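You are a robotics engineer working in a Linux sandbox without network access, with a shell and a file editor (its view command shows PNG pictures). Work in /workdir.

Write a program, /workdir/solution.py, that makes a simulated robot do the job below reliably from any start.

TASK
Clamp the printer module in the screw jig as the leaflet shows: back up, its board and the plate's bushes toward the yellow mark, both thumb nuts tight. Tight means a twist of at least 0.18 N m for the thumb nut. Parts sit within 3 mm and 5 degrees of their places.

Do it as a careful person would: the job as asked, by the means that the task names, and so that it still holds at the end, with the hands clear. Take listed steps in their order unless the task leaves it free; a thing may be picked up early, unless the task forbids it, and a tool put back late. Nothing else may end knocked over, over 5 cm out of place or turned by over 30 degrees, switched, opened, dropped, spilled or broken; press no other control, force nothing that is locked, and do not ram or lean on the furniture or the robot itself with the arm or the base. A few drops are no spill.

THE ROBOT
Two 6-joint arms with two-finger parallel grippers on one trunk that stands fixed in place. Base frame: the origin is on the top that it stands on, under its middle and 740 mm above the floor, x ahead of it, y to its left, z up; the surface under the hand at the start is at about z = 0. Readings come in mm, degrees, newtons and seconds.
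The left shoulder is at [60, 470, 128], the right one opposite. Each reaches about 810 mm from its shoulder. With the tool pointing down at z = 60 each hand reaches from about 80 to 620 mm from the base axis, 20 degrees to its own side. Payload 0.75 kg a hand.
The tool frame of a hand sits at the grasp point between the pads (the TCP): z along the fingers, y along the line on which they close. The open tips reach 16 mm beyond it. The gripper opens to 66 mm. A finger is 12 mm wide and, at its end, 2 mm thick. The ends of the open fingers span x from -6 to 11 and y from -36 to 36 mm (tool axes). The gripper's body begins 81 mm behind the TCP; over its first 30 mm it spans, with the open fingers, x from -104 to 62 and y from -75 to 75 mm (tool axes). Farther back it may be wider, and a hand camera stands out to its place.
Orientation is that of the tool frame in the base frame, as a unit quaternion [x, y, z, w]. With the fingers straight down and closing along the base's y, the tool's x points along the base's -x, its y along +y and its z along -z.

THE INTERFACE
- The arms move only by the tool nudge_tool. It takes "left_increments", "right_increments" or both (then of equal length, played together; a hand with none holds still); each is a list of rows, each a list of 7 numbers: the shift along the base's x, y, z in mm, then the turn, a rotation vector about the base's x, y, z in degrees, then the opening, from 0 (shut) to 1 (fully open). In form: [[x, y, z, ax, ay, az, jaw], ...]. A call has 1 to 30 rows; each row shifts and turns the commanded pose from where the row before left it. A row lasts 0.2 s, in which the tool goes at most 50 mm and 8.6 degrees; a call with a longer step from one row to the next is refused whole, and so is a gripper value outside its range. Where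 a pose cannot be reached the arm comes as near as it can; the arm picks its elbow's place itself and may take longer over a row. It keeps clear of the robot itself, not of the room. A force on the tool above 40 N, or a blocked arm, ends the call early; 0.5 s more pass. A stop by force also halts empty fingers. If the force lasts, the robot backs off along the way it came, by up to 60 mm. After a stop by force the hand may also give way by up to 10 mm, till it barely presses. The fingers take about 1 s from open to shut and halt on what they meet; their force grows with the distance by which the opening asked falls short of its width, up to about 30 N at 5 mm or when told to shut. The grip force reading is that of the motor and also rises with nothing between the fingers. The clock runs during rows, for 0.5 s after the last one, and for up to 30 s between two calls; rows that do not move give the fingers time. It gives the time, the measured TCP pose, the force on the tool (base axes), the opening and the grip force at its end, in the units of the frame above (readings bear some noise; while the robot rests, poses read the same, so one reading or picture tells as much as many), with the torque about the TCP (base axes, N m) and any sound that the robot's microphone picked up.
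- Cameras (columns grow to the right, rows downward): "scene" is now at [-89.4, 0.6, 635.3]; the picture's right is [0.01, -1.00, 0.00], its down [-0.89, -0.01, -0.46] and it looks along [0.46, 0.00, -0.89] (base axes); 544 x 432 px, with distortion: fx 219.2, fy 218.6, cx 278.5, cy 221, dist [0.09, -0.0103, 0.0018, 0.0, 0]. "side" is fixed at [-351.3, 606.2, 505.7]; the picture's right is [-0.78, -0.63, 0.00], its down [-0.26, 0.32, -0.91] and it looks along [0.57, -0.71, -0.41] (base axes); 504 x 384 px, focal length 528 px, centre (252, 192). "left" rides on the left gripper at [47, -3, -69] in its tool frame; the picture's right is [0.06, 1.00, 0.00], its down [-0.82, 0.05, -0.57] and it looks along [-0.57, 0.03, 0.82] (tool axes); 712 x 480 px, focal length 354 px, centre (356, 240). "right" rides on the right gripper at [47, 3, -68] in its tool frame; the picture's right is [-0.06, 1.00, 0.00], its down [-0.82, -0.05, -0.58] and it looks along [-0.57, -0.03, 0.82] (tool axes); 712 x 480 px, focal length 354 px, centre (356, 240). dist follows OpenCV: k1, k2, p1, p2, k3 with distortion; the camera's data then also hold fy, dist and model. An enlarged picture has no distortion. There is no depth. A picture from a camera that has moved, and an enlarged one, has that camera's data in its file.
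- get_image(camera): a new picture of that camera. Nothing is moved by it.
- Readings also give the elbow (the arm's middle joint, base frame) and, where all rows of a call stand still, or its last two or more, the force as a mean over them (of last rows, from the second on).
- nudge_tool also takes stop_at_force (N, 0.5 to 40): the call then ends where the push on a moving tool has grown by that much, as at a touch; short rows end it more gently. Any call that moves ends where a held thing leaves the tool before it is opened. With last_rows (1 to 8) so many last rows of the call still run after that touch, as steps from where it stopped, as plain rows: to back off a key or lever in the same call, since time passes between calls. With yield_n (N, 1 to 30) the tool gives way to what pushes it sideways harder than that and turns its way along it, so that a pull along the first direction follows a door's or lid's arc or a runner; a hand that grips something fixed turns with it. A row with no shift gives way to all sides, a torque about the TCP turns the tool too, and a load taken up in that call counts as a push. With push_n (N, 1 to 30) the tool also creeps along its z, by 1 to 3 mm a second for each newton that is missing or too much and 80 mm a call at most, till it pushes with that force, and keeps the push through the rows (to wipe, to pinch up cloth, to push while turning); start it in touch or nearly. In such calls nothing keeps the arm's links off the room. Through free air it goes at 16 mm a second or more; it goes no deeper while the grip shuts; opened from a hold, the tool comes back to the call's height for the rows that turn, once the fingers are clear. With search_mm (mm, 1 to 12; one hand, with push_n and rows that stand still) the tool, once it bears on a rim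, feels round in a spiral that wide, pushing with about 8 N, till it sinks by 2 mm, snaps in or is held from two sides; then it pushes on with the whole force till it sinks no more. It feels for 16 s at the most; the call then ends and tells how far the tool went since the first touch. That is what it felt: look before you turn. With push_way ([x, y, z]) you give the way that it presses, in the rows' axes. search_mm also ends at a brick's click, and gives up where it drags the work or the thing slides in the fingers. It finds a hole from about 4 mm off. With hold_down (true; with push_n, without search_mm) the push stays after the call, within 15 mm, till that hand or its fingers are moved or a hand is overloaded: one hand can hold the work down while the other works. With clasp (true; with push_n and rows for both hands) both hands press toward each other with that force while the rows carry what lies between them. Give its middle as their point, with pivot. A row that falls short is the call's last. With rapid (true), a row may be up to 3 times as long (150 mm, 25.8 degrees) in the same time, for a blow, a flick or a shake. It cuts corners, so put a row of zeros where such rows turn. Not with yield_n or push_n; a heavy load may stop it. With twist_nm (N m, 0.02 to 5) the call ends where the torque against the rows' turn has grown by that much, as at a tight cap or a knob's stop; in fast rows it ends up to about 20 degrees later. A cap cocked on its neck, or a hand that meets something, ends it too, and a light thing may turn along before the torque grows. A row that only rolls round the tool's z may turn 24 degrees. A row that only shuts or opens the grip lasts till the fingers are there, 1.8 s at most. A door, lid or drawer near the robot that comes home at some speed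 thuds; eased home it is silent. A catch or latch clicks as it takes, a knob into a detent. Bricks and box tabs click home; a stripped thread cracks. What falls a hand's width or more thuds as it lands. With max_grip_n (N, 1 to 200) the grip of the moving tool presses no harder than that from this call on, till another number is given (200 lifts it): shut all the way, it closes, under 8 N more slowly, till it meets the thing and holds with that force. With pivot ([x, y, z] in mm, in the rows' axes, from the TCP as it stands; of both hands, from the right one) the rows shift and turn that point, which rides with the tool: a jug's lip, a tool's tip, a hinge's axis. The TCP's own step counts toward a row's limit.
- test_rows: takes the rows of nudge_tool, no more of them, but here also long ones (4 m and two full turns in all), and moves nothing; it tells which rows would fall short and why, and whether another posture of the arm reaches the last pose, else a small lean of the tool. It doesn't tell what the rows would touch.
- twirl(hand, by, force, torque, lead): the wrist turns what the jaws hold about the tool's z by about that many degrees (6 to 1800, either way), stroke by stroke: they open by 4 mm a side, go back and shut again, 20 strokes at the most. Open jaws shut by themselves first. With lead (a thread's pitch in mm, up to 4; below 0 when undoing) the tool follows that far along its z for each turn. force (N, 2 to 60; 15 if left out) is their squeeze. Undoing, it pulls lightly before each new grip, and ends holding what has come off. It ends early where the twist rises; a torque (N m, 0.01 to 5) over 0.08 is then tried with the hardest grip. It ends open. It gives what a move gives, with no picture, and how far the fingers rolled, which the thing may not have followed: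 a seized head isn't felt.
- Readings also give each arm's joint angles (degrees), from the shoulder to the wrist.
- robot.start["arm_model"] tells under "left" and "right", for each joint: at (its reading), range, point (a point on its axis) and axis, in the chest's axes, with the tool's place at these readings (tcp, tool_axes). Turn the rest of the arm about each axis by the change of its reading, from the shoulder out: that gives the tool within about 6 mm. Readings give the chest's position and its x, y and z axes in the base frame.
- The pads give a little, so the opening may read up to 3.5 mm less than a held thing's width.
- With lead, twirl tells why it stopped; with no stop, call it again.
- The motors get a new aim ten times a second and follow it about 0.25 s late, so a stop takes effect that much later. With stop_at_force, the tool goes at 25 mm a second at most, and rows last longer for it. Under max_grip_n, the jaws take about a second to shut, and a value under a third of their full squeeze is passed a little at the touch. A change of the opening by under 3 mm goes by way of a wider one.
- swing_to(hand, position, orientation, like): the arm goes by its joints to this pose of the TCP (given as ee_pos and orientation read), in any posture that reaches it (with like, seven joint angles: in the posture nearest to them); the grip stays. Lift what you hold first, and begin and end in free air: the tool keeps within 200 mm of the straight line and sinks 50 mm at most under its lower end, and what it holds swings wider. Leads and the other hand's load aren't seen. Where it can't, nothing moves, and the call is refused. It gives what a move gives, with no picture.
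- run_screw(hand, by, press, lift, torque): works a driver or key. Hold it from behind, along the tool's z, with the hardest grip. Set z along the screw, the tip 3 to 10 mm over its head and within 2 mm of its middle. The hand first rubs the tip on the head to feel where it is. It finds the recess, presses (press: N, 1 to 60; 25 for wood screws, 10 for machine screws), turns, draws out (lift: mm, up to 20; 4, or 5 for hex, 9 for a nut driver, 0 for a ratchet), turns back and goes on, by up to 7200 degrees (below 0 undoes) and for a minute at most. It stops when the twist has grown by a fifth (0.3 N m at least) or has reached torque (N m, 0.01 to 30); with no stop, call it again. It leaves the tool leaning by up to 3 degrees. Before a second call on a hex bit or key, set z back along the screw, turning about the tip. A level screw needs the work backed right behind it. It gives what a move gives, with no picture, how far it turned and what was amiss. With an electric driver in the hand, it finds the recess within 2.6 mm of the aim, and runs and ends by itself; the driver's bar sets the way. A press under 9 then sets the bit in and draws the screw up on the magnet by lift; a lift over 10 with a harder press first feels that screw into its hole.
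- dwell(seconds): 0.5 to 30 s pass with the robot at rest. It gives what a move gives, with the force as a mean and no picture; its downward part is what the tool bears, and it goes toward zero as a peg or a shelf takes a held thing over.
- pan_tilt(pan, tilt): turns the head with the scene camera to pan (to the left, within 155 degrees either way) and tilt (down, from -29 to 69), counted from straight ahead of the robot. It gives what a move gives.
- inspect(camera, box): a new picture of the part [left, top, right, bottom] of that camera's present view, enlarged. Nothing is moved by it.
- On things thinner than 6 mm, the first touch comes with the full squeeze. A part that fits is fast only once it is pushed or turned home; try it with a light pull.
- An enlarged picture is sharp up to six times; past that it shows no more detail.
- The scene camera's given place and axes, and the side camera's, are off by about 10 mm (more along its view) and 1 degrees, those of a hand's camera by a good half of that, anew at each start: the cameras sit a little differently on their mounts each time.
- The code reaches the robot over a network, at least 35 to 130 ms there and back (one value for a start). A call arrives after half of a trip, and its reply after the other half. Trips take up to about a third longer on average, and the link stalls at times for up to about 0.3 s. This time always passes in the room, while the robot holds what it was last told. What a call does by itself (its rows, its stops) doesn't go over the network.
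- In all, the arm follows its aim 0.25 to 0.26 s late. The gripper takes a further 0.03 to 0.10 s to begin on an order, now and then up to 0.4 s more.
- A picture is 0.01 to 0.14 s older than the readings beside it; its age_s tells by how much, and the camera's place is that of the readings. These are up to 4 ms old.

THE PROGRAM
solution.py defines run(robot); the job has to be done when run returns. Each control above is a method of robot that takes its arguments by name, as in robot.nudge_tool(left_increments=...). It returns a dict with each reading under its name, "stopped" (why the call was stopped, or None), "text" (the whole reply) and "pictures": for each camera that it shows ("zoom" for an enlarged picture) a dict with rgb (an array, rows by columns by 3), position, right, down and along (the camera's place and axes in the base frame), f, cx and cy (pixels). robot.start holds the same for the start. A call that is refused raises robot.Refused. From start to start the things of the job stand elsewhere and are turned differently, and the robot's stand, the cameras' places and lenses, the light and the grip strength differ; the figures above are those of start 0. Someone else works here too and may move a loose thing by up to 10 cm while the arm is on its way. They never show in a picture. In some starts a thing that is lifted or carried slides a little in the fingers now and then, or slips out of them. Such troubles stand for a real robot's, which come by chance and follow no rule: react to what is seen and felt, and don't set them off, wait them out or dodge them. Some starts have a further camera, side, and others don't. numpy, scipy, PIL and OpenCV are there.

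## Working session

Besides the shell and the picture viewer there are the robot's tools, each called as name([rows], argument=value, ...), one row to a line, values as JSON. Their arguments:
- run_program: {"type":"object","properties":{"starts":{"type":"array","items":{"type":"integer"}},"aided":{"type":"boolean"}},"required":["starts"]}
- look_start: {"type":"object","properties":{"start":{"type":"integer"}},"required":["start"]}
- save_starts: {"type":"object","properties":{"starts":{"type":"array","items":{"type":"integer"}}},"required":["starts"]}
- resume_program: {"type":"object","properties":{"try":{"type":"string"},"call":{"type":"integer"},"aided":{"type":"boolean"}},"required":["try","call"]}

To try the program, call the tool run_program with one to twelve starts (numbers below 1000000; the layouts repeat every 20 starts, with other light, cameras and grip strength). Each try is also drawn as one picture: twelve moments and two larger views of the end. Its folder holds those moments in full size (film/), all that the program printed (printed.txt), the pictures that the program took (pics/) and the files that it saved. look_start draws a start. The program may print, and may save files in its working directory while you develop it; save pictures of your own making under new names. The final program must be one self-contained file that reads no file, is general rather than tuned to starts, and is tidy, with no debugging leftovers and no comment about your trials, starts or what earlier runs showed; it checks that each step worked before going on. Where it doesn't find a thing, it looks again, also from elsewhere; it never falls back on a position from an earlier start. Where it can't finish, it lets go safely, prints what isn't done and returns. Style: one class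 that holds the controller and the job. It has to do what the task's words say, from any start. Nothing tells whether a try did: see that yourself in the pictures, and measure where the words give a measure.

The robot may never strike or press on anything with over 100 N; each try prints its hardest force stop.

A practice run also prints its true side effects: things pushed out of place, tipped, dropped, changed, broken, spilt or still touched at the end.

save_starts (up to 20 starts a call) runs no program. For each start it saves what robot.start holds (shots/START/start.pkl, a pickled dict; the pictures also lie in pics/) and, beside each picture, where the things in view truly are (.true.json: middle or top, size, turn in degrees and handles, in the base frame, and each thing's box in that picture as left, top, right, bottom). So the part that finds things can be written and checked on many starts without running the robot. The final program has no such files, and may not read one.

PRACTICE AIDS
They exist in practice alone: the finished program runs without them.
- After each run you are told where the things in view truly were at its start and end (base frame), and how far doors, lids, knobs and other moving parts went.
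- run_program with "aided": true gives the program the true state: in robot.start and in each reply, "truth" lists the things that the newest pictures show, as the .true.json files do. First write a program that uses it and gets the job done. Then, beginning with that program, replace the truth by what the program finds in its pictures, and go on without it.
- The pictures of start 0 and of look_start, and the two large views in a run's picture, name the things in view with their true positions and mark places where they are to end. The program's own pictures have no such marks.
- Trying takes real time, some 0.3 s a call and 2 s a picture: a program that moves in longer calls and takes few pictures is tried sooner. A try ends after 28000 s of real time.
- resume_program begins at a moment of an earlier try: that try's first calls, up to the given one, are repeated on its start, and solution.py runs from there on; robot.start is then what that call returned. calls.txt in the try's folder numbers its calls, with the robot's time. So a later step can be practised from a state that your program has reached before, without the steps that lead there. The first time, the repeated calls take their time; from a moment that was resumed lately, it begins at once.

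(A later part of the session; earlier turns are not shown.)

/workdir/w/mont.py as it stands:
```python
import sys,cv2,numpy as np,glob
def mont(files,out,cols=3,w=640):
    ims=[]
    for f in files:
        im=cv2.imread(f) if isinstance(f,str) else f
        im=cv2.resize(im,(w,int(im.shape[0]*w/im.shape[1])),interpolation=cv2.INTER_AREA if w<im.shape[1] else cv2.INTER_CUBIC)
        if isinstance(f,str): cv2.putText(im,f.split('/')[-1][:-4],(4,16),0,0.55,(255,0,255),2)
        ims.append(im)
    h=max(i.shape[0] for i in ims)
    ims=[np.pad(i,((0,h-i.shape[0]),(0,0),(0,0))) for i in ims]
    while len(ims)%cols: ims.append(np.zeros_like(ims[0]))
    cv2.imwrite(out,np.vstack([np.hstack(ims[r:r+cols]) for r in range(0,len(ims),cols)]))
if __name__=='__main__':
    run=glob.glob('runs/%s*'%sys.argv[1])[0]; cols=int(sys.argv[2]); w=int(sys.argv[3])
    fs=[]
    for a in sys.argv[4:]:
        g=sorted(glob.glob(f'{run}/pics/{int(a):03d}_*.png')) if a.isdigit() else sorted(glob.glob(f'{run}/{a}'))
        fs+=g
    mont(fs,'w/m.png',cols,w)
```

run_program(starts=[168,326,330,305,358,363,140,127,139,344,351,319], aided=true)

```text
start 168: the program ran to its end; ended at 574 s after 354 calls; force stops 0; side effects: none; picture: runs/032_start168/film.png
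truly, at the start (base frame, mm): module nest middle [130.0, -9.0, 11.0], turned 98.0 degrees; bare printer module middle [408.0, 163.0, 16.0], turned 89.0 degrees; guide plate middle [281.0, -322.0, 11.0], turned -164.0 degrees; thumb nut middle [430.0, -148.0, 8.0], turned -57.0 degrees; thumb nut middle [220.0, -103.0, 8.0], turned -79.0 degrees; screw jig leaflet middle [624.0, -40.0, 133.0], turned -90.0 degrees; solder reel middle [515.0, -460.0, 15.0], turned 130.0 degrees; solder reel middle [545.0, -550.0, 15.0], turned 90.0 degrees; solder reel middle [625.0, -490.0, 15.0], turned 170.0 degrees
truly, at the end (base frame, mm): module nest middle [315.0, -40.0, 23.0], turned 90.0 degrees; bare printer module middle [317.0, -39.0, 33.0], turned 90.0 degrees; guide plate middle [323.0, -40.0, 60.0], turned -90.0 degrees; thumb nut middle [315.0, 18.0, 63.0], turned 54.0 degrees; thumb nut middle [315.0, -98.0, 63.0], turned 20.0 degrees; top case middle [315.0, 450.0, 16.0], turned -88.0 degrees; solder reel middle [515.0, -460.0, 15.0], turned 130.0 degrees; display middle [365.0, 575.0, 5.0], turned -93.0 degrees; keypad middle [270.0, 575.0, 7.0], turned -85.0 degrees; printer cover middle [465.0, 560.0, 18.0], turned -86.0 degrees; pink display cloth middle [594.0, 388.0, 20.0]; solder reel middle [545.0, -550.0, 15.0], turned 90.0 degrees; solder reel middle [625.0, -490.0, 15.0], turned 170.0 degrees; bottom case middle [345.0, 710.0, 25.0], turned -90.0 degrees
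The module is clamped and both nuts are tight.
troubles []

start 326: the program ran to its end; ended at 596 s after 374 calls; force stops 0; side effects: none; picture: runs/032_start326/film.png
truly, at the start (base frame, mm): module nest middle [110.0, 156.0, 11.0], turned 87.0 degrees; bare printer module middle [334.0, 184.0, 16.0], turned 62.0 degrees; guide plate middle [183.0, -161.0, 11.0], turned 161.0 degrees; thumb nut middle [187.0, 127.0, 8.0], turned 52.0 degrees; thumb nut middle [395.0, -173.0, 8.0], turned -177.0 degrees; screw jig leaflet middle [566.0, -49.0, 133.0], turned -90.0 degrees; top case middle [265.0, 450.0, 16.0], turned -88.0 degrees; pink display cloth middle [544.0, 388.0, 20.0]; solder reel middle [465.0, -460.0, 15.0], turned 130.0 degrees
truly, at the end (base frame, mm): module nest middle [265.0, -40.0, 23.0], turned 90.0 degrees; bare printer module middle [269.0, -41.0, 33.0], turned 90.0 degrees; guide plate middle [273.0, -40.0, 60.0], turned -90.0 degrees; thumb nut middle [265.0, 18.0, 63.0], turned 121.0 degrees; thumb nut middle [265.0, -98.0, 63.0], turned -160.0 degrees; top case middle [265.0, 450.0, 16.0], turned -88.0 degrees; solder reel middle [465.0, -460.0, 15.0], turned 130.0 degrees; pink display cloth middle [544.0, 388.0, 20.0]; printer cover middle [415.0, 560.0, 18.0], turned -86.0 degrees; display middle [315.0, 575.0, 5.0], turned -93.0 degrees; solder reel middle [495.0, -550.0, 15.0], turned 90.0 degrees; keypad middle [220.0, 575.0, 7.0], turned -85.0 degrees; solder reel middle [575.0, -490.0, 15.0], turned 170.0 degrees; bottom case middle [295.0, 710.0, 25.0], turned -90.0 degrees; screw jig leaflet middle [566.0, -49.0, 133.0], turned -90.0 degrees; terminal leaflet middle [589.0, 710.0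, 133.0], turned -90.0 degrees
The module is clamped and both nuts are tight.
troubles ['the right arm was stopped']

start 330: the program ran to its end; ended at 590 s after 369 calls; force stops 0; side effects: none; picture: runs/032_start330/film.png
truly, at the start (base frame, mm): module nest middle [285.0, 190.0, 11.0], turned 151.0 degrees; bare printer module middle [435.0, 196.0, 16.0], turned 82.0 degrees; guide plate middle [428.0, -65.0, 11.0], turned -118.0 degrees; thumb nut middle [227.0, 53.0, 8.0], turned -31.0 degrees; thumb nut middle [405.0, -228.0, 8.0], turned -42.0 degrees; screw jig leaflet middle [624.0, 10.0, 133.0], turned -90.0 degrees; solder reel middle [515.0, -410.0, 15.0], turned 130.0 degrees; top case middle [315.0, 500.0, 16.0], turned -88.0 degrees
truly, at the end (base frame, mm): module nest middle [315.0, 10.0, 23.0], turned -90.0 degrees; bare printer module middle [317.0, 11.0, 33.0], turned 90.0 degrees; guide plate middle [323.0, 10.0, 60.0], turned -90.0 degrees; thumb nut middle [315.0, 68.0, 63.0], turned 19.0 degrees; thumb nut middle [315.0, -48.0, 63.0], turned 29.0 degrees; top case middle [315.0, 500.0, 16.0], turned -88.0 degrees; solder reel middle [515.0, -410.0, 15.0], turned 130.0 degrees; solder reel middle [545.0, -500.0, 15.0], turned 90.0 degrees; pink display cloth middle [594.0, 438.0, 20.0]; display middle [365.0, 625.0, 5.0], turned -93.0 degrees; printer cover middle [465.0, 610.0, 18.0], turned -86.0 degrees; keypad middle [270.0, 625.0, 7.0], turned -85.0 degrees; solder reel middle [625.0, -440.0, 15.0], turned 170.0 degrees
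The module is clamped and both nuts are tight.
troubles ['the nut 1 is not in the hand as it should be', 'the right arm was stopped']

start 305: the program ran to its end; ended at 609 s after 371 calls; force stops 0; side effects: none; picture: runs/032_start305/film.png
truly, at the start (base frame, mm): module nest middle [224.0, 147.0, 11.0], turned 37.0 degrees; bare printer module middle [437.0, 140.0, 16.0], turned 76.0 degrees; guide plate middle [419.0, -169.0, 11.0], turned 114.0 degrees; thumb nut middle [444.0, 44.0, 8.0], turned -86.0 degrees; thumb nut middle [322.0, -150.0, 8.0], turned -79.0 degrees; screw jig leaflet middle [617.0, 38.0, 133.0], turned -92.0 degrees; solder reel middle [515.0, -410.0, 15.0], turned 130.0 degrees
truly, at the end (base frame, mm): module nest middle [315.0, 10.0, 23.0], turned 90.0 degrees; bare printer module middle [317.0, 10.0, 33.0], turned 90.0 degrees; guide plate middle [323.0, 10.0, 60.0], turned -90.0 degrees; thumb nut middle [315.0, 68.0, 63.0], turned -28.0 degrees; thumb nut middle [315.0, -48.0, 63.0], turned -3.0 degrees; top case middle [315.0, 500.0, 16.0], turned -88.0 degrees; solder reel middle [515.0, -410.0, 15.0], turned 130.0 degrees; solder reel middle [545.0, -500.0, 15.0], turned 90.0 degrees; pink display cloth middle [594.0, 438.0, 20.0]; display middle [365.0, 625.0, 5.0], turned -93.0 degrees; printer cover middle [465.0, 610.0, 18.0], turned -86.0 degrees; keypad middle [270.0, 625.0, 7.0], turned -85.0 degrees; solder reel middle [625.0, -440.0, 15.0], turned 170.0 degrees; bottom case middle [345.0, 760.0, 25.0], turned -90.0 degrees
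The module is clamped and both nuts are tight.
troubles ['the left arm was stopped']

start 358: the program ran to its end; ended at 612 s after 379 calls; force stops 0; side effects: none; picture: runs/032_start358/film.png
truly, at the start (base frame, mm): module nest middle [268.0, 347.0, 11.0], turned 128.0 degrees; bare printer module middle [298.0, 170.0, 16.0], turned 68.0 degrees; guide plate middle [444.0, -73.0, 11.0], turned -112.0 degrees; thumb nut middle [455.0, 86.0, 8.0], turned -137.0 degrees; thumb nut middle [397.0, 87.0, 8.0], turned 99.0 degrees; top case middle [315.0, 500.0, 16.0], turned -88.0 degrees; pink display cloth middle [594.0, 438.0, 20.0]; screw jig leaflet middle [624.0, 10.0, 133.0], turned -90.0 degrees; printer cover middle [465.0, 610.0, 18.0], turned -86.0 degrees; display middle [365.0, 625.0, 5.0], turned -93.0 degrees; keypad middle [270.0, 625.0, 7.0], turned -85.0 degrees; solder reel middle [515.0, -410.0, 15.0], turned 130.0 degrees; bottom case middle [345.0, 760.0, 25.0], turned -90.0 degrees
truly, at the end (base frame, mm): module nest middle [315.0, 10.0, 23.0], turned 90.0 degrees; bare printer module middle [317.0, 12.0, 33.0], turned 90.0 degrees; guide plate middle [322.0, 10.0, 60.0], turned -90.0 degrees; thumb nut middle [315.0, 68.0, 63.0], turned -57.0 degrees; thumb nut middle [315.0, -48.0, 63.0], turned 58.0 degrees; top case middle [315.0, 500.0, 16.0], turned -88.0 degrees; solder reel middle [515.0, -410.0, 15.0], turned 130.0 degrees; solder reel middle [545.0, -500.0, 15.0], turned 90.0 degrees; pink display cloth middle [594.0, 438.0, 20.0]; display middle [365.0, 625.0, 5.0], turned -93.0 degrees; printer cover middle [465.0, 610.0, 18.0], turned -86.0 degrees; keypad middle [270.0, 625.0, 7.0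], turned -85.0 degrees; solder reel middle [625.0, -440.0, 15.0], turned 170.0 degrees; bottom case middle [345.0, 760.0, 25.0], turned -90.0 degrees
The module is clamped and both nuts are tight.
troubles []

start 363: the program ran to its end; ended at 677 s after 429 calls; force stops 0; side effects: none; picture: runs/032_start363/film.png
truly, at the start (base frame, mm): module nest middle [124.0, 164.0, 11.0], turned 31.0 degrees; bare printer module middle [308.0, 234.0, 16.0], turned 98.0 degrees; guide plate middle [371.0, -293.0, 11.0], turned -91.0 degrees; thumb nut middle [367.0, -37.0, 8.0], turned 35.0 degrees; thumb nut middle [302.0, -234.0, 8.0], turned -59.0 degrees; screw jig leaflet middle [547.0, 16.0, 133.0], turned -94.0 degrees; solder reel middle [465.0, -410.0, 15.0], turned 130.0 degrees; pink display cloth middle [544.0, 438.0, 20.0]; top case middle [265.0, 500.0, 16.0], turned -88.0 degrees
truly, at the end (base frame, mm): module nest middle [265.0, 10.0, 23.0], turned 90.0 degrees; bare printer module middle [268.0, 9.0, 33.0], turned 90.0 degrees; guide plate middle [273.0, 10.0, 60.0], turned -90.0 degrees; thumb nut middle [265.0, 68.0, 63.0], turned 144.0 degrees; thumb nut middle [265.0, -48.0, 63.0], turned 46.0 degrees; solder reel middle [465.0, -410.0, 15.0], turned 130.0 degrees; top case middle [265.0, 500.0, 16.0], turned -88.0 degrees; solder reel middle [495.0, -500.0, 15.0], turned 90.0 degrees; pink display cloth middle [544.0, 438.0, 20.0]; solder reel middle [575.0, -440.0, 15.0], turned 170.0 degrees; printer cover middle [415.0, 610.0, 18.0], turned -86.0 degrees; display middle [315.0, 625.0, 5.0], turned -93.0 degrees; keypad middle [220.0, 625.0, 7.0], turned -85.0 degrees; screw jig leaflet middle [547.0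, 16.0, 133.0], turned -94.0 degrees; bottom case middle [295.0, 760.0, 25.0], turned -90.0 degrees
The module is clamped and both nuts are tight.
troubles ['the left arm was stopped', 'the right arm was stopped']

start 140: the program ran to its end; ended at 657 s after 420 calls; force stops 0; side effects: none; picture: runs/032_start140/film.png
truly, at the start (base frame, mm): module nest middle [175.0, 164.0, 11.0], turned -137.0 degrees; bare printer module middle [300.0, 241.0, 16.0], turned 87.0 degrees; guide plate middle [329.0, -197.0, 11.0], turned -39.0 degrees; thumb nut middle [115.0, -110.0, 8.0], turned 167.0 degrees; thumb nut middle [367.0, -42.0, 8.0], turned 12.0 degrees; screw jig leaflet middle [531.0, 17.0, 133.0], turned -91.0 degrees; pink display cloth middle [544.0, 438.0, 20.0]; top case middle [265.0, 500.0, 16.0], turned -88.0 degrees; solder reel middle [465.0, -410.0, 15.0], turned 130.0 degrees; printer cover middle [415.0, 610.0, 18.0], turned -86.0 degrees
truly, at the end (base frame, mm): module nest middle [265.0, 10.0, 23.0], turned -90.0 degrees; bare printer module middle [268.0, 10.0, 33.0], turned 90.0 degrees; guide plate middle [272.0, 10.0, 60.0], turned -90.0 degrees; thumb nut middle [265.0, 68.0, 63.0], turned -91.0 degrees; thumb nut middle [265.0, -48.0, 63.0], turned 92.0 degrees; solder reel middle [465.0, -410.0, 15.0], turned 130.0 degrees; top case middle [265.0, 500.0, 16.0], turned -88.0 degrees; pink display cloth middle [544.0, 438.0, 20.0]; solder reel middle [495.0, -500.0, 15.0], turned 90.0 degrees; printer cover middle [415.0, 610.0, 18.0], turned -86.0 degrees; solder reel middle [575.0, -440.0, 15.0], turned 170.0 degrees; display middle [315.0, 625.0, 5.0], turned -93.0 degrees; keypad middle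 [220.0, 625.0, 7.0], turned -85.0 degrees; screw jig leaflet middle [531.0, 17.0, 133.0], turned -91.0 degrees
The module is clamped and both nuts are tight.
troubles ['the plate is not where it was', 'the fingers do not get round the nut 2']

start 127: the program ran to its end; ended at 627 s after 392 calls; force stops 0; side effects: none; picture: runs/032_start127/film.png
truly, at the start (base frame, mm): module nest middle [205.0, 192.0, 11.0], turned 66.0 degrees; bare printer module middle [333.0, 181.0, 16.0], turned 82.0 degrees; guide plate middle [160.0, -92.0, 11.0], turned -120.0 degrees; thumb nut middle [458.0, -15.0, 8.0], turned 27.0 degrees; thumb nut middle [349.0, -183.0, 8.0], turned -155.0 degrees; screw jig leaflet middle [599.0, 19.0, 133.0], turned -88.0 degrees; solder reel middle [515.0, -410.0, 15.0], turned 130.0 degrees; top case middle [315.0, 500.0, 16.0], turned -88.0 degrees
truly, at the end (base frame, mm): module nest middle [315.0, 11.0, 23.0], turned 90.0 degrees; bare printer module middle [318.0, 10.0, 33.0], turned 90.0 degrees; guide plate middle [323.0, 11.0, 60.0], turned -90.0 degrees; thumb nut middle [315.0, 68.0, 63.0], turned 153.0 degrees; thumb nut middle [315.0, -48.0, 63.0], turned -83.0 degrees; top case middle [315.0, 500.0, 16.0], turned -88.0 degrees; solder reel middle [515.0, -410.0, 15.0], turned 130.0 degrees; solder reel middle [545.0, -500.0, 15.0], turned 90.0 degrees; pink display cloth middle [594.0, 438.0, 20.0]; display middle [365.0, 625.0, 5.0], turned -93.0 degrees; keypad middle [270.0, 625.0, 7.0], turned -85.0 degrees; printer cover middle [465.0, 610.0, 18.0], turned -86.0 degrees; solder reel middle [625.0, -440.0, 15.0], turned 170.0 degrees
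The module is clamped and both nuts are tight.
troubles ['the plate is not where it was']

start 139: the program ran to its end; ended at 661 s after 401 calls; force stops 0; side effects: none; picture: runs/032_start139/film.png
truly, at the start (base frame, mm): module nest middle [94.0, 181.0, 11.0], turned 125.0 degrees; bare printer module middle [243.0, 102.0, 16.0], turned 108.0 degrees; guide plate middle [275.0, -447.0, 11.0], turned 82.0 degrees; thumb nut middle [250.0, -248.0, 8.0], turned -54.0 degrees; thumb nut middle [316.0, -22.0, 8.0], turned 148.0 degrees; printer cover middle [365.0, 510.0, 18.0], turned -86.0 degrees; pink display cloth middle [494.0, 338.0, 20.0]; display middle [265.0, 525.0, 5.0], turned -93.0 degrees; terminal leaflet middle [539.0, 660.0, 133.0], turned -90.0 degrees; solder reel middle [415.0, -510.0, 15.0], turned 130.0 degrees; top case middle [215.0, 400.0, 16.0], turned -88.0 degrees; keypad middle [170.0, 525.0, 7.0], turned -85.0 degrees; bottom case middle [245.0, 660.0, 25.0], turned -90.0 degrees; screw jig leaflet middle [504.0, -61.0, 133.0], turned -92.0 degrees; solder reel middle [525.0, -540.0, 15.0], turned 170.0 degrees; solder reel middle [445.0, -600.0, 15.0], turned 90.0 degrees
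truly, at the end (base frame, mm): module nest middle [215.0, -90.0, 23.0], turned 90.0 degrees; bare printer module middle [218.0, -89.0, 33.0], turned 91.0 degrees; guide plate middle [222.0, -90.0, 60.0], turned -90.0 degrees; thumb nut middle [215.0, -148.0, 63.0], turned 33.0 degrees; thumb nut middle [215.0, -32.0, 63.0], turned -125.0 degrees; top case middle [215.0, 400.0, 16.0], turned -88.0 degrees; printer cover middle [365.0, 510.0, 18.0], turned -86.0 degrees; solder reel middle [415.0, -510.0, 15.0], turned 130.0 degrees; pink display cloth middle [494.0, 338.0, 20.0]; display middle [265.0, 525.0, 5.0], turned -93.0 degrees; keypad middle [170.0, 525.0, 7.0], turned -85.0 degrees; solder reel middle [525.0, -540.0, 15.0], turned 170.0 degrees; solder reel middle [445.0, -600.0, 15.0], turned 90.0 degrees; screw jig leaflet middle [504.0, -61.0, 133.0], turned -92.0 degrees; bottom case middle [245.0, 660.0, 25.0], turned -90.0 degrees; terminal leaflet middle [539.0, 660.0, 133.0], turned -90.0 degrees
The module is clamped and both nuts are tight.
troubles ['the module has turned too far in the fingers', 'the plate is not where it was']

start 344: the program ran to its end; ended at 592 s after 360 calls; force stops 0; side effects: none; picture: runs/032_start344/film.png
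truly, at the start (base frame, mm): module nest middle [246.0, 227.0, 11.0], turned 58.0 degrees; bare printer module middle [436.0, 130.0, 16.0], turned 85.0 degrees; guide plate middle [184.0, -243.0, 11.0], turned 66.0 degrees; thumb nut middle [430.0, -131.0, 8.0], turned 49.0 degrees; thumb nut middle [354.0, -232.0, 8.0], turned -166.0 degrees; screw jig leaflet middle [608.0, -111.0, 133.0], turned -90.0 degrees; solder reel middle [515.0, -510.0, 15.0], turned 130.0 degrees; solder reel middle [625.0, -540.0, 15.0], turned 170.0 degrees; top case middle [315.0, 400.0, 16.0], turned -88.0 degrees; solder reel middle [545.0, -600.0, 15.0], turned 90.0 degrees
truly, at the end (base frame, mm): module nest middle [315.0, -90.0, 23.0], turned -90.0 degrees; bare printer module middle [318.0, -91.0, 33.0], turned 91.0 degrees; guide plate middle [323.0, -90.0, 60.0], turned -90.0 degrees; thumb nut middle [315.0, -148.0, 63.0], turned 146.0 degrees; thumb nut middle [315.0, -32.0, 63.0], turned -93.0 degrees; top case middle [315.0, 400.0, 16.0], turned -88.0 degrees; display middle [365.0, 525.0, 5.0], turned -93.0 degrees; keypad middle [270.0, 525.0, 7.0], turned -85.0 degrees; printer cover middle [465.0, 510.0, 18.0], turned -86.0 degrees; solder reel middle [515.0, -510.0, 15.0], turned 130.0 degrees; pink display cloth middle [594.0, 338.0, 20.0]; bottom case middle [345.0, 660.0, 25.0], turned -90.0 degrees; solder reel middle [545.0, -600.0, 15.0], turned 90.0 degrees; screw jig leaflet middle [608.0, -111.0, 133.0], turned -90.0 degrees; solder reel middle [625.0, -540.0, 15.0], turned 170.0 degrees; terminal leaflet middle [639.0, 660.0, 133.0], turned -90.0 degrees
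The module is clamped and both nuts are tight.
troubles []

start 351: the program ran to its end; ended at 582 s after 349 calls; force stops 0; side effects: none; picture: runs/032_start351/film.png
truly, at the start (base frame, mm): module nest middle [242.0, 222.0, 11.0], turned 143.0 degrees; bare printer module middle [426.0, 168.0, 16.0], turned 102.0 degrees; guide plate middle [362.0, -218.0, 11.0], turned 93.0 degrees; thumb nut middle [229.0, 101.0, 8.0], turned -91.0 degrees; thumb nut middle [274.0, -137.0, 8.0], turned -117.0 degrees; screw jig leaflet middle [602.0, -71.0, 133.0], turned -95.0 degrees; solder reel middle [515.0, -410.0, 15.0], turned 130.0 degrees; top case middle [315.0, 500.0, 16.0], turned -88.0 degrees
truly, at the end (base frame, mm): module nest middle [315.0, 10.0, 23.0], turned -90.0 degrees; bare printer module middle [318.0, 11.0, 33.0], turned 90.0 degrees; guide plate middle [322.0, 10.0, 60.0], turned -90.0 degrees; thumb nut middle [315.0, 68.0, 63.0], turned -8.0 degrees; thumb nut middle [315.0, -48.0, 63.0], turned -43.0 degrees; top case middle [315.0, 500.0, 16.0], turned -88.0 degrees; solder reel middle [515.0, -410.0, 15.0], turned 130.0 degrees; solder reel middle [545.0, -500.0, 15.0], turned 90.0 degrees; pink display cloth middle [594.0, 438.0, 20.0]; display middle [365.0, 625.0, 5.0], turned -93.0 degrees; keypad middle [270.0, 625.0, 7.0], turned -85.0 degrees; printer cover middle [465.0, 610.0, 18.0], turned -86.0 degrees; solder reel middle [625.0, -440.0, 15.0], turned 170.0 degrees; screw jig leaflet middle [602.0, -71.0, 133.0], turned -95.0 degrees; bottom case middle [345.0, 760.0, 25.0], turned -90.0 degrees
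The module is clamped and both nuts are tight.
troubles []

start 319: the program ran to its end; ended at 621 s after 387 calls; force stops 0; side effects: none; picture: runs/032_start319/film.png
truly, at the start (base frame, mm): module nest middle [94.0, 181.0, 11.0], turned 125.0 degrees; bare printer module middle [243.0, 102.0, 16.0], turned 108.0 degrees; guide plate middle [275.0, -447.0, 11.0], turned 82.0 degrees; thumb nut middle [250.0, -248.0, 8.0], turned -54.0 degrees; thumb nut middle [316.0, -22.0, 8.0], turned 148.0 degrees; screw jig leaflet middle [504.0, -60.0, 133.0], turned -92.0 degrees; solder reel middle [415.0, -510.0, 15.0], turned 130.0 degrees; solder reel middle [445.0, -600.0, 15.0], turned 90.0 degrees; solder reel middle [525.0, -540.0, 15.0], turned 170.0 degrees; pink display cloth middle [494.0, 338.0, 20.0]
truly, at the end (base frame, mm): module nest middle [215.0, -90.0, 23.0], turned 90.0 degrees; bare printer module middle [217.0, -90.0, 33.0], turned 90.0 degrees; guide plate middle [223.0, -90.0, 60.0], turned -90.0 degrees; thumb nut middle [215.0, -148.0, 63.0], turned 35.0 degrees; thumb nut middle [215.0, -32.0, 63.0], turned -124.0 degrees; printer cover middle [365.0, 510.0, 18.0], turned -86.0 degrees; top case middle [215.0, 400.0, 16.0], turned -88.0 degrees; pink display cloth middle [494.0, 338.0, 20.0]; solder reel middle [415.0, -510.0, 15.0], turned 130.0 degrees; display middle [265.0, 525.0, 5.0], turned -93.0 degrees; keypad middle [170.0, 525.0, 7.0], turned -85.0 degrees; solder reel middle [525.0, -540.0, 15.0], turned 170.0 degrees; solder reel middle [445.0, -600.0, 15.0], turned 90.0 degrees; terminal leaflet middle [538.0, 660.0, 133.0], turned -90.0 degrees; bottom case middle [245.0, 660.0,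 25.0], turned -90.0 degrees; screw jig leaflet middle [504.0, -60.0, 133.0], turned -92.0 degrees
The module is clamped and both nuts are tight.
troubles ['the nest is not where it was', 'the left arm was stopped']
```

```bash
cd /workdir; for d in runs/032_start*; do echo "== $d"; grep -E "STOPPED|TROUBLE|\] blocked|placed.*False|BAD" $d/notes.txt | grep -v "see jig.*n 0 " | cut -c1-170; done | head -120
```

```text
== runs/032_start127
[107|143]   see plate l sup 0.07 n 17 sur 0.86 [ 0.2  -1.04 -0.75 -0.02  0.13 -0.14] BAD
[107|143]   see+ plate l sup 0.07 n 17 sur 0.32 [ 0.24 -1.12 -0.37  0.32  0.25 -0.78] BAD
[107|143] TROUBLE the plate is not where it was
[221|327]   see nut 1 r sup 0.55 n 62 sur 0.1 [-0.05  0.03 -0.01  0.02  0.01  0.01] BAD
[246|378] STOPPED stopped in row 12 (right hand): the torque grew by the amount asked; the commanded pose is now the measured one
[381|613] STOPPED stopped in row 13 (left hand): the torque grew by the amount asked; the commanded pose is now the measured one
== runs/032_start139
[82|116]   see module l sup 0.36 n 142 sur 1.4 [ 0.53  0.54 -0.49  0.19 -0.25  0.31] BAD
[86|123]   see module l sup 0.21 n 151 sur 2.08 [-0.28 -1.13 -0.36  0.33 -0.1   0.7 ] BAD
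[90|128] TROUBLE the module has turned too far in the fingers
[161|239]   see plate r sup 0.0 n 0 sur 0.01 [ 0.   -0.01  0.01 -0.   -0.   -0.  ] BAD
[161|239]   see+ plate r sup 0.01 n 3 sur 0.49 [ 0.03 -1.02  0.61 -0.13 -1.25 -2.13] BAD
[161|239] TROUBLE the plate is not where it was
[291|472] STOPPED stopped in row 15 (right hand): the torque grew by the amount asked; the commanded pose is now the measured one
[388|645] STOPPED stopped in row 13 (right hand): the torque grew by the amount asked; the commanded pose is now the measured one
== runs/032_start140
[55|71] blocked [ 1.09  0.89 34.9  -0.1   0.94 -0.04]
[128|169]   see plate r sup 0.01 n 3 sur 0.09 [ 0.02  0.1   0.08  0.01  0.01 -0.01] BAD
[128|169]   see+ plate r sup 0.06 n 15 sur 0.63 [-0.27  2.2   0.88 -0.64  0.44 -1.49] BAD
[128|169] TROUBLE the plate is not where it was
[186|248] placed plate False [-2.27  0.92 -0.51 -1.28 -1.07 -0.14]
[291|437] STOPPED stopped in row 12 (right hand): the torque grew by the amount asked; the commanded pose is now the measured one
[308|465] TROUBLE the fingers do not get round the nut 2
[409|642] STOPPED stopped in row 12 (left hand): the torque grew by the amount asked; the commanded pose is now the measured one
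== runs/032_start168
[249|390] STOPPED stopped in row 13 (right hand): the torque grew by the amount asked; the commanded pose is now the measured one
[281|434]   see+ nut 1 r sup 0.54 n 60 sur 0.52 [ 0.5   0.27 -0.75 -0.71  1.05 -0.11] BAD
[299|470]   see plate r sup 0.54 n 66 sur 0.79 [ 0.25 -0.44  0.07  0.04  0.02 -0.05] BAD
[307|486]   see plate r sup 0.41 n 55 sur 0.96 [ 0.43 -0.45  0.06  0.02  0.03  0.  ] BAD
[315|502]   see plate r sup 0.52 n 77 sur 0.69 [ 0.24 -0.36  0.06  0.03  0.02 -0.06] BAD
[330|534]   see plate r sup 0.38 n 44 sur 0.84 [ 0.41 -0.35  0.05  0.03  0.02 -0.01] BAD
[339|552]   see plate r sup 0.49 n 85 sur 0.6 [ 0.29 -0.22  0.05  0.02  0.02 -0.1 ] BAD
[343|559] STOPPED stopped in row 13 (right hand): the torque grew by the amount asked; the commanded pose is now the measured one
== runs/032_start305
[136|197]   see plate r sup 0.38 n 215 sur 1.68 [-0.16 -0.7  -0.67 -0.03  0.58  0.29] BAD
[192|286]   see plate r sup 0.52 n 124 sur 1.04 [-0.22 -0.1  -0.05 -0.06 -0.29 -0.43] BAD
[208|318]   see plate r sup 0.42 n 103 sur 0.6 [-0.   -0.23 -0.27  0.13 -0.11 -0.15] BAD
[215|332]   see plate r sup 0.48 n 116 sur 0.88 [-0.12 -0.26 -0.25  0.09 -0.24 -0.3 ] BAD
[230|362]   see plate r sup 0.53 n 153 sur 0.73 [-0.01 -0.13 -0.21  0.05 -0.2  -0.29] BAD
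[238|378]   see plate r sup 0.54 n 155 sur 0.31 [-0.03  0.09  0.06  0.16 -0.07 -0.  ] BAD
[241|385] STOPPED stopped in row 12 (right hand): the torque grew by the amount asked; the commanded pose is now the measured one
[261|416] STOPPED stopped in row 1 (left hand): the held thing left the tool; the commanded pose is now the measured one
[261|416] TROUBLE the left arm was stopped
[360|595] STOPPED stopped in row 13 (left hand): the torque grew by the amount asked; the commanded pose is now the measured one
== runs/032_start319
[29|40]   see nest l sup 0.0 n 1 sur 0.13 [ 0.02 -0.14  0.08 -0.01 -0.02  0.  ] BAD
[29|40]   see+ nest l sup 0.03 n 7 sur 0.74 [-0.17  2.67 -0.8   0.46 -0.01  1.87] BAD
[29|40] TROUBLE the nest is not where it was
[60|91] STOPPED stopped in row 22 (left hand): the held thing left the tool; the commanded pose is now the measured one
[60|91] TROUBLE the left arm was stopped
[138|206]   see module l sup 0.4 n 177 sur 0.92 [0.29 0.4  0.15 0.42 0.05 0.07] BAD
[281|446] STOPPED stopped in row 14 (right hand): the torque grew by the amount asked; the commanded pose is now the measured one
[376|606] STOPPED stopped in row 14 (right hand): the torque grew by the amount asked; the commanded pose is now the measured one
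== runs/032_start326
[88|119]   see jig l sup 1.0 n 15 sur 0.3 [-0.11  0.62 -0.    0.03  0.    0.02] BAD
[126|180]   see jig r sup 1.0 n 13 sur 0.73 [-1.37  0.05  1.07  0.11  0.23  0.09] BAD
[136|194] blocked [-0.45  0.22 12.03 -0.47 -0.14  0.05]
[170|243] STOPPED stopped in row 1 (right hand): the held thing left the tool; the commanded pose is now the measured one
[170|243] TROUBLE the right arm was stopped
[204|293]   see plate r sup 0.54 n 144 sur 0.77 [ 0.22 -0.04 -0.24  0.18 -0.25  0.23] BAD
[219|318]   see plate r sup 0.43 n 188 sur 1.45 [-0.82  0.01 -0.12  0.58  0.14 -0.1 ] BAD
[219|318]   see nut 2 r sup 0.55 n 68 sur 0.46 [0.25 0.17 0.15 0.03 0.13 0.02] BAD
[227|334]   see plate r sup 0.52 n 210 sur 1.91 [-1.14  0.11  0.26  0.64  0.05 -0.28] BAD
[234|348]   see plate r sup 0.53 n 219 sur 1.5 [-0.86  0.24  0.05  0.55  0.15 -0.17] BAD
[242|363]   see plate r sup 0.38 n 173 sur 1.45 [-0.82  0.22 -0.09  0.47  0.17 -0.21] BAD
[249|378]   see plate r sup 0.42 n 195 sur 1.47 [-0.81  0.23 -0.15  0.54  0.15 -0.17] BAD
[257|394]   see plate r sup 0.33 n 112 sur 1.18 [-0.67  0.32 -0.08  0.09  0.2  -0.2 ] BAD
[265|409]   see plate r sup 0.34 n 107 sur 1.16 [-0.61  0.33 -0.14  0.05  0.17 -0.27] BAD
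[268|417] STOPPED stopped in row 19 (right hand): the torque grew by the amount asked; the commanded pose is now the measured one
[297|460]   see nut 1 l sup 0.54 n 62 sur 0.3 [ 0.02 -0.08 -0.2  -0.2  -0.11  0.13] BAD
[363|582] STOPPED stopped in row 12 (left hand): the torque grew by the amount asked; the commanded pose is now the measured one
== runs/032_start330
[126|180]   see plate r sup 0.45 n 198 sur 1.57 [ 0.33 -0.84 -0.65 -0.06 -0.    0.  ] BAD
[128|183]   see plate r sup 0.54 n 232 sur 1.61 [ 0.12 -0.53 -0.84 -0.59 -0.17  0.05] BAD
[247|387] STOPPED stopped in row 14 (left hand): the torque grew by the amount asked; the commanded pose is now the measured one
[267|414] TROUBLE the nut 1 is not in the hand as it should be
[268|415] STOPPED stopped in row 2 (right hand): the held thing left the tool; the commanded pose is now the measured one
[268|415] TROUBLE the right arm was stopped
[301|462]   see nut 1 r sup 0.52 n 64 sur 0.23 [-0.07  0.04 -0.06  0.23  0.1   0.05] BAD
[326|511]   see nut 1 r sup 0.49 n 60 sur 0.44 [-0.02 -0.27  0.06  0.08  0.05  0.01] BAD
[348|556]   see nut 1 r sup 0.52 n 63 sur 0.29 [-0.02 -0.12  0.14  0.08  0.02  0.  ] BAD
[355|570]   see nut 1 r sup 0.51 n 65 sur 0.25 [-0.07 -0.08  0.13  0.07  0.01 -0.  ] BAD
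[358|576] STOPPED stopped in row 12 (right hand): the torque grew by the amount asked; the commanded pose is now the measured one
== runs/032_start344
[42|66]   see jig l sup 0.4 n 12 sur 0.76 [-2.41  2.59 -2.58  0.06  0.36  0.11] BAD
[59|90] blocked [ 0.19  0.72 35.44  0.25  1.04  0.01]
[257|413] STOPPED stopped in row 12 (right hand): the torque grew by the amount asked; the commanded pose is now the measured one
[308|494]   see plate r sup 0.54 n 97 sur 0.96 [ 0.26 -0.54  0.11  0.03 -0.   -0.1 ] BAD
[339|556]   see plate r sup 0.53 n 114 sur 0.66 [-0.07 -0.41  0.06  0.02 -0.04 -0.05] BAD
[346|571]   see plate r sup 0.52 n 83 sur 0.73 [-0.01 -0.43  0.01  0.01 -0.01 -0.15] BAD
[349|577] STOPPED stopped in row 13 (right hand): the torque grew by the amount asked; the commanded pose is now the measured one
== runs/032_start351
[59|88] blocked [-1.45 -2.17 35.92  0.03  0.04 -0.01]
[139|214]   see plate r sup 0.5 n 174 sur 1.91 [-0.26 -1.19 -0.29 -0.18  0.42  0.17] BAD
[246|401] STOPPED stopped in row 14 (right hand): the torque grew by the amount asked; the commanded pose is now the measured one
[336|566] STOPPED stopped in row 14 (left hand): the torque grew by the amount asked; the commanded pose is now the measured one
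== runs/032_start358
[239|370] STOPPED stopped in row 13 (left hand): the torque grew by the amount asked; the commanded pose is now the measured one
[318|498]   see nut 2 r sup 0.52 n 66 sur 0.89 [ 0.21 -0.47 -0.36  0.12  0.03  0.  ] BAD
[333|528]   see plate r sup 0.5 n 173 sur 0.56 [-0.16 -0.06 -0.06  0.21 -0.18 -0.01] BAD
[368|598] STOPPED stopped in row 13 (right hand): the torque grew by the amount asked; the commanded pose is now the measured one
== runs/032_start363
[35|47] STOPPED stopped in row 6 (left hand): the held thing left the tool; the commanded pose is now the measured one
[35|47] TROUBLE the left arm was stopped
[117|162]   see jig l sup 1.0 n 15 sur 0.11 [ 0.04 -0.03  0.14 -0.    0.   -0.02] BAD
[148|205] STOPPED stopped in row 1 (right hand): the held thing left the tool; the commanded pose is now the measured one
[148|205] TROUBLE the right arm was stopped
[252|364]   see plate r sup 0.54 n 176 sur 1.03 [-0.43  0.22  0.07  0.45  0.12 -0.13] BAD
[274|407]   see nut 2 r sup 0.55 n 58 sur 0.32 [-0.05  0.18 -0.08 -0.01  0.07  0.  ] BAD
[282|422]   see nut 2 r sup 0.55 n 59 sur 0.35 [-0.1   0.16 -0.11  0.01  0.09 -0.01] BAD
[285|429] STOPPED stopped in row 14 (right hand): the torque grew by the amount asked; the commanded pose is now the measured one
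[416|660] STOPPED stopped in row 13 (left hand): the torque grew by the amount asked; the commanded pose is now the measured one
```

```bash
cd /workdir && awk -F'[][|]' '$2>=296 && $2<=330' runs/032_start140/notes.txt | cut -c1-190; awk -F'[][|]' '$2>=264 && $2<=284' runs/032_start168/notes.txt | grep -v step | cut -c1-190; python3 w/ov.py 032_start168 2 600 281:nut 279:nut; cp w/m.png w/m1.png; python3 w/ov.py 032_start330 2 600 301:nut 326:nut; python3 -c "
import cv2,numpy as np
a,b=cv2.imread('w/m1.png'),cv2.imread('w/m.png'); cv2.imwrite('w/m.png',np.vstack([a,b]))"
```

```text
[297|449]     step r 352.9 left [ 0.57  1.07 -3.76 -0.23  0.22  0.1 ] lag [ 0.14 -1.4  -0.47 -0.04  0.04  0.42] F [-2.2, 0.7, -6.4]
[299|456]     step l 508.5 left [-1.1  -1.09  2.77 -0.4   0.09 -0.06] lag [ 0.23 -2.85 -0.28  0.06 -0.1  -0.24] F [3.3, -29.0, 6.2]
[300|456]   see nut 2 l sup 0.94 n 48 sur 0.41 [ 1.63 -1.65  0.43 -0.26 -0.07  0.11] 
[301|458]     step l 63.8 left [ 1.07  1.77  0.54 -0.15 -0.05  0.17] lag [ 0.07 -1.09  0.89  0.05 -1.08  0.37] F [-0.8, 25.1, -2.3]
[302|458]   see nut 2 l sup 0.99 n 70 sur 0.42 [-0.16 -0.38  0.92 -0.09 -0.07  0.43] 
[303|459]     step l 38.2 left [-1.83 -0.06  0.45  0.1  -0.05 -0.02] lag [ 0.34 -0.1  -1.12 -0.12  0.04  0.51] F [-1.0, 15.0, 0.6]
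[304|459]   see nut 2 l sup 0.93 n 90 sur 0.53 [-0.02 -0.5   0.61 -0.09 -0.09 -0.15] 
[305|461]     step l 4.4 left [ 0.37 -0.55  4.06 -0.45 -0.09 -0.3 ] lag [ 0.21 -0.69  0.36 -0.11 -0.39  0.09] F [-0.8, 6.3, 1.9]
[306|462]     step l 4.1 left [ 2.35 -0.24  4.8  -0.42  0.08 -0.06] lag [-0.06 -3.54  0.29 -0.   -0.27 -0.59] F [0.9, -17.6, -2.8]
[307|463]     step l 5.3 left [ 0.97 -0.23  4.   -0.4   0.07  0.05] lag [-0.22 -3.74  0.61  0.18 -0.48 -0.42] F [-0.4, 4.8, -6.7]
[308|465]     step l 21.0 left [  0.06   2.16 -10.48   0.5   -0.08   0.32] lag [-0.1  -3.23  2.16 -0.04 -1.74 -0.02] F [0.3, -14.5, -0.2]
[308|465] TROUBLE the fingers do not get round the nut 2
[310|467] grip left 48 -> 48.0 0.1
[311|469]     step l 19.9 left [-0.15  0.46 -0.33 -0.05  0.05  0.19] lag [ 0.01 -3.44  0.74  0.1  -0.58  0.09] F [2.4, -30.3, 0.5]
[312|470]     step l 59.5 left [ 1.05  0.57 -3.41  0.18 -0.11  0.04] lag [-0.05 -3.29 -0.15 -0.02 -0.3   0.06] F [-0.3, 2.3, -7.5]
[314|477]     step l 549.1 left [ 0.34 -0.32  0.03  0.17  0.15 -0.3 ] lag [-0.02  0.15 -1.05 -0.03  0.35  0.21] F [-8.6, 2.5, -6.1]
[317|478] FIND nut 2 True [ 112.13 -113.26   -0.  ] tilt 0 6 [(0.9, 317), (0.79, 317), (0.3, 317)] 3.5s true [('nut', [115.0, -110.0, 8.0], 167.0, 0), ('nut', [265.0, -48.0, 63.0], 92.0, 0)]
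[317|478] PLAN nut 2 [ 112.13 -113.26   -0.  ] left cost 3.67 grasp [ 0.  0. 20.] [ 0.  1. -0.] to jig [-58.    0.   55.5] 2.2s
[319|488]     step l 505.9 left [ 0.18 -0.83 -0.24  0.07  0.24 -0.41] lag [ 0.07 -2.53 -0.7   0.17  0.21 -0.14] F [1.9, -29.2, 7.0]
[320|488]   see nut 2 l sup 0.96 n 47 sur 0.22 [ 0.4   0.48 -1.76  0.17 -0.03  0.08] 
[321|490]     step l 68.7 left [-0.38 -2.87  5.97 -0.48  0.08 -0.04] lag [ 0.09  0.49 -1.84  0.16  0.9  -0.38] F [-0.3, 4.3, 2.6]
[322|492]     step l 6.6 left [-0.33 -1.49  6.36 -0.8   0.06  0.17] lag [ 0.08 -0.36 -1.11  0.2   0.19 -0.21] F [-1.3, 23.5, -3.9]
[323|493]     step l 6.5 left [ 1.56  0.29 -2.9   0.49 -0.05 -0.23] lag [-0.04 -2.36 -1.62 -0.02  0.67 -0.16] F [1.5, -17.1, -0.5]
[324|493]   see nut 2 l sup 0.99 n 66 sur 0.18 [-0.27  0.01  0.18 -0.02 -0.01 -0.57] 
[325|495]     step l 42.6 left [ 0.85 -0.76  5.11 -0.23 -0.19  0.15] lag [ 0.11  0.15 -2.16 -0.18  1.02 -0.24] F [-1.0, 27.2, -2.6]
[326|496]     step l 5.2 left [ 1.04 -0.43  4.1  -0.23 -0.19  0.17] lag [ 0.07 -0.03 -1.71 -0.19  0.77  0.27] F [-1.6, 27.6, -2.5]
[327|497]     step l 4.3 left [ 1.22 -0.01 -2.9   0.23  0.16 -0.14] lag [-0.1  -2.39 -1.83  0.09  0.71 -0.15] F [0.3, -3.4, -5.6]
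[328|497]   see nut 2 l sup 0.9 n 86 sur 0.6 [ 0.48 -0.52  0.92 -0.13 -0.02  0.19] 
[328|497]   see+ nut 2 l sup 0.88 n 85 sur 0.37 [ 0.52 -0.58  1.16 -1.22 -0.22 -0.46] 
[329|499]     step l 7.2 left [ 1.43 -1.1   6.5  -0.65  0.06 -0.03] lag [-0.29 -0.5  -0.11  0.18  0.02 -0.51] F [-0.4, 7.0, 2.4]
[330|500]     step l 6.7 left [-1.08  3.77 -2.86  0.58  0.15  0.06] lag [-0.11 -3.98  1.22  0.17 -0.99 -0.24] F [0.1, -7.0, -4.5]
[266|411] grip right 0 -> 26.8 33.1
[268|413]   see nut 1 r sup 0.86 n 92 sur 0.49 [ 0.35  0.51 -0.13  0.26 -0.4   0.24] 
[268|413]   see+ nut 1 r sup 0.76 n 87 sur 0.49 [ 0.65  0.66 -0.36  0.56 -1.72  0.24] 
[273|425]   see nut 1 r sup 0.9 n 95 sur 0.53 [ 0.28  0.19 -0.28  0.09 -0.    0.04] 
[273|425]   see+ nut 1 r sup 0.9 n 95 sur 0.34 [ 0.42  0.33 -0.51  0.33  0.11 -0.16] 
[273|425]   see jig r sup 0.83 n 222 sur 0.19 [-0.14 -0.2  -0.22 -0.12 -0.    0.04] 
[273|425]   see plate r sup 1.0 n 142 sur 0.76 [ 0.44 -0.    0.36 -0.05  0.19 -0.06] 
[273|425]   true [('nut', [276.0, 18.0, 98.0], 75.0, 1), ('nut', [315.0, -98.0, 63.0], 20.0, 0)] est [280.19  17.64  89.72] off [26.18 28.81 34.28  0.2   0.25  0.32]
[275|427]   see nut 1 r sup 0.69 n 69 sur 0.23 [-0.03 -0.08 -0.07  0.16 -0.1  -0.01] 
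[275|427]   see+ nut 1 r sup 0.68 n 69 sur 0.16 [ 0.06 -0.02 -0.19  0.26 -0.1  -0.22] 
[275|427]   see jig r sup 0.8 n 198 sur 0.55 [-0.13 -0.19  0.31  0.02  0.24 -0.17] 
[275|427]   see plate r sup 0.75 n 190 sur 0.66 [-0.18  0.06 -0.17  0.29 -0.1   0.11] 
[275|427]   true [('nut', [344.0, -11.0, 89.0], 75.0, 0), ('nut', [315.0, -98.0, 63.0], 20.0, 0)] est [347.77 -11.03  80.24] off [-40.34  -2.18  24.74   0.37  -0.1   -0.11]
[277|429]   see nut 1 r sup 0.76 n 71 sur 0.4 [ 0.2   0.2  -0.14  0.12 -0.11 -0.03] 
[277|429]   see+ nut 1 r sup 0.61 n 67 sur 0.51 [ 0.55  0.35 -0.68 -0.62  0.82 -0.02] 
[277|429]   see jig r sup 0.87 n 176 sur 0.4 [ 0.24  0.22 -0.38  0.07  0.02  0.01] 
[277|429]   see plate r sup 0.76 n 219 sur 0.87 [ 0.26 -0.24 -0.34  0.21  0.12  0.11] 
[277|429]   true [('nut', [315.0, 17.0, 90.0], 75.0, 0), ('nut', [315.0, -98.0, 63.0], 20.0, 0)] est [318.61  16.58  81.38] off [-0.25  0.79 25.91  0.41 -0.18 -0.05]
[281|434]   see nut 1 r sup 0.73 n 72 sur 0.33 [ 0.16  0.1  -0.18  0.06  0.06 -0.01] 
[281|434]   see+ nut 1 r sup 0.54 n 60 sur 0.52 [ 0.5   0.27 -0.75 -0.71  1.05 -0.11] BAD
[281|434]   see jig r sup 0.89 n 163 sur 0.17 [-0.13 -0.1  -0.03  0.02 -0.02 -0.01] 
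[281|434]   see plate r sup 0.74 n 197 sur 0.42 [ 0.15 -0.11 -0.08  0.14  0.06  0.05] 
[281|434]   true [('nut', [316.0, 19.0, 79.0], 75.0, 1), ('nut', [315.0, -98.0, 63.0], 20.0, 0)] est [319.35  18.36  69.97] off [ 0.61 -1.01 14.51 -0.06 -0.01  0.03]
[282|436]     dip  [0.41 0.   0.   0.  ] -> [ 0.52 -1.05  7.88  0.45  0.09  0.03] -0.29 [-7.8, -12.9, -2.5]
[283|437]     dip  [0.41 0.   0.   0.  ] -> [-0.07 -0.42  4.66  0.88  0.28  0.02] 0.04 [-1.9, -4.7, 7.5]
[284|439]     dip  [0.22 0.   0.   0.  ] -> [-0.07 -0.42  4.66  0.88  0.28  0.02] 0.27 [-7.5, -15.3, 0.8]Traceback (most recent call last):
  File "/workdir/w/ov.py", line 32, in <module>
    n,name=a.split(':'); f=max([f for f in L['fits'] if f['n']==int(n) and f['name'].startswith(name)],key=lambda f:f['seen'].support); v=view(L,f); r=f['seen']
                           ~~~^^^^^^^^^^^^^^^^^^^^^^^^^^^^^^^^^^^^^^^^^^^^^^^^^^^^^^^^^^^^^^^^^^^^^^^^^^^^^^^^^^^^^^^^^^^^^^^^^^^^^^^^
ValueError: max() iterable argument is empty
Traceback (most recent call last):
  File "<string>", line 3, in <module>
    a,b=cv2.imread('w/m1.png'),cv2.imread('w/m.png'); cv2.imwrite('w/m.png',np.vstack([a,b]))
                                                                            ~~~~~~~~~^^^^^^^
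ValueError: all the input array dimensions except for the concatenation axis must match exactly, but along dimension 1, the array at index 0 has size 1800 and the array at index 1 has size 1200
```

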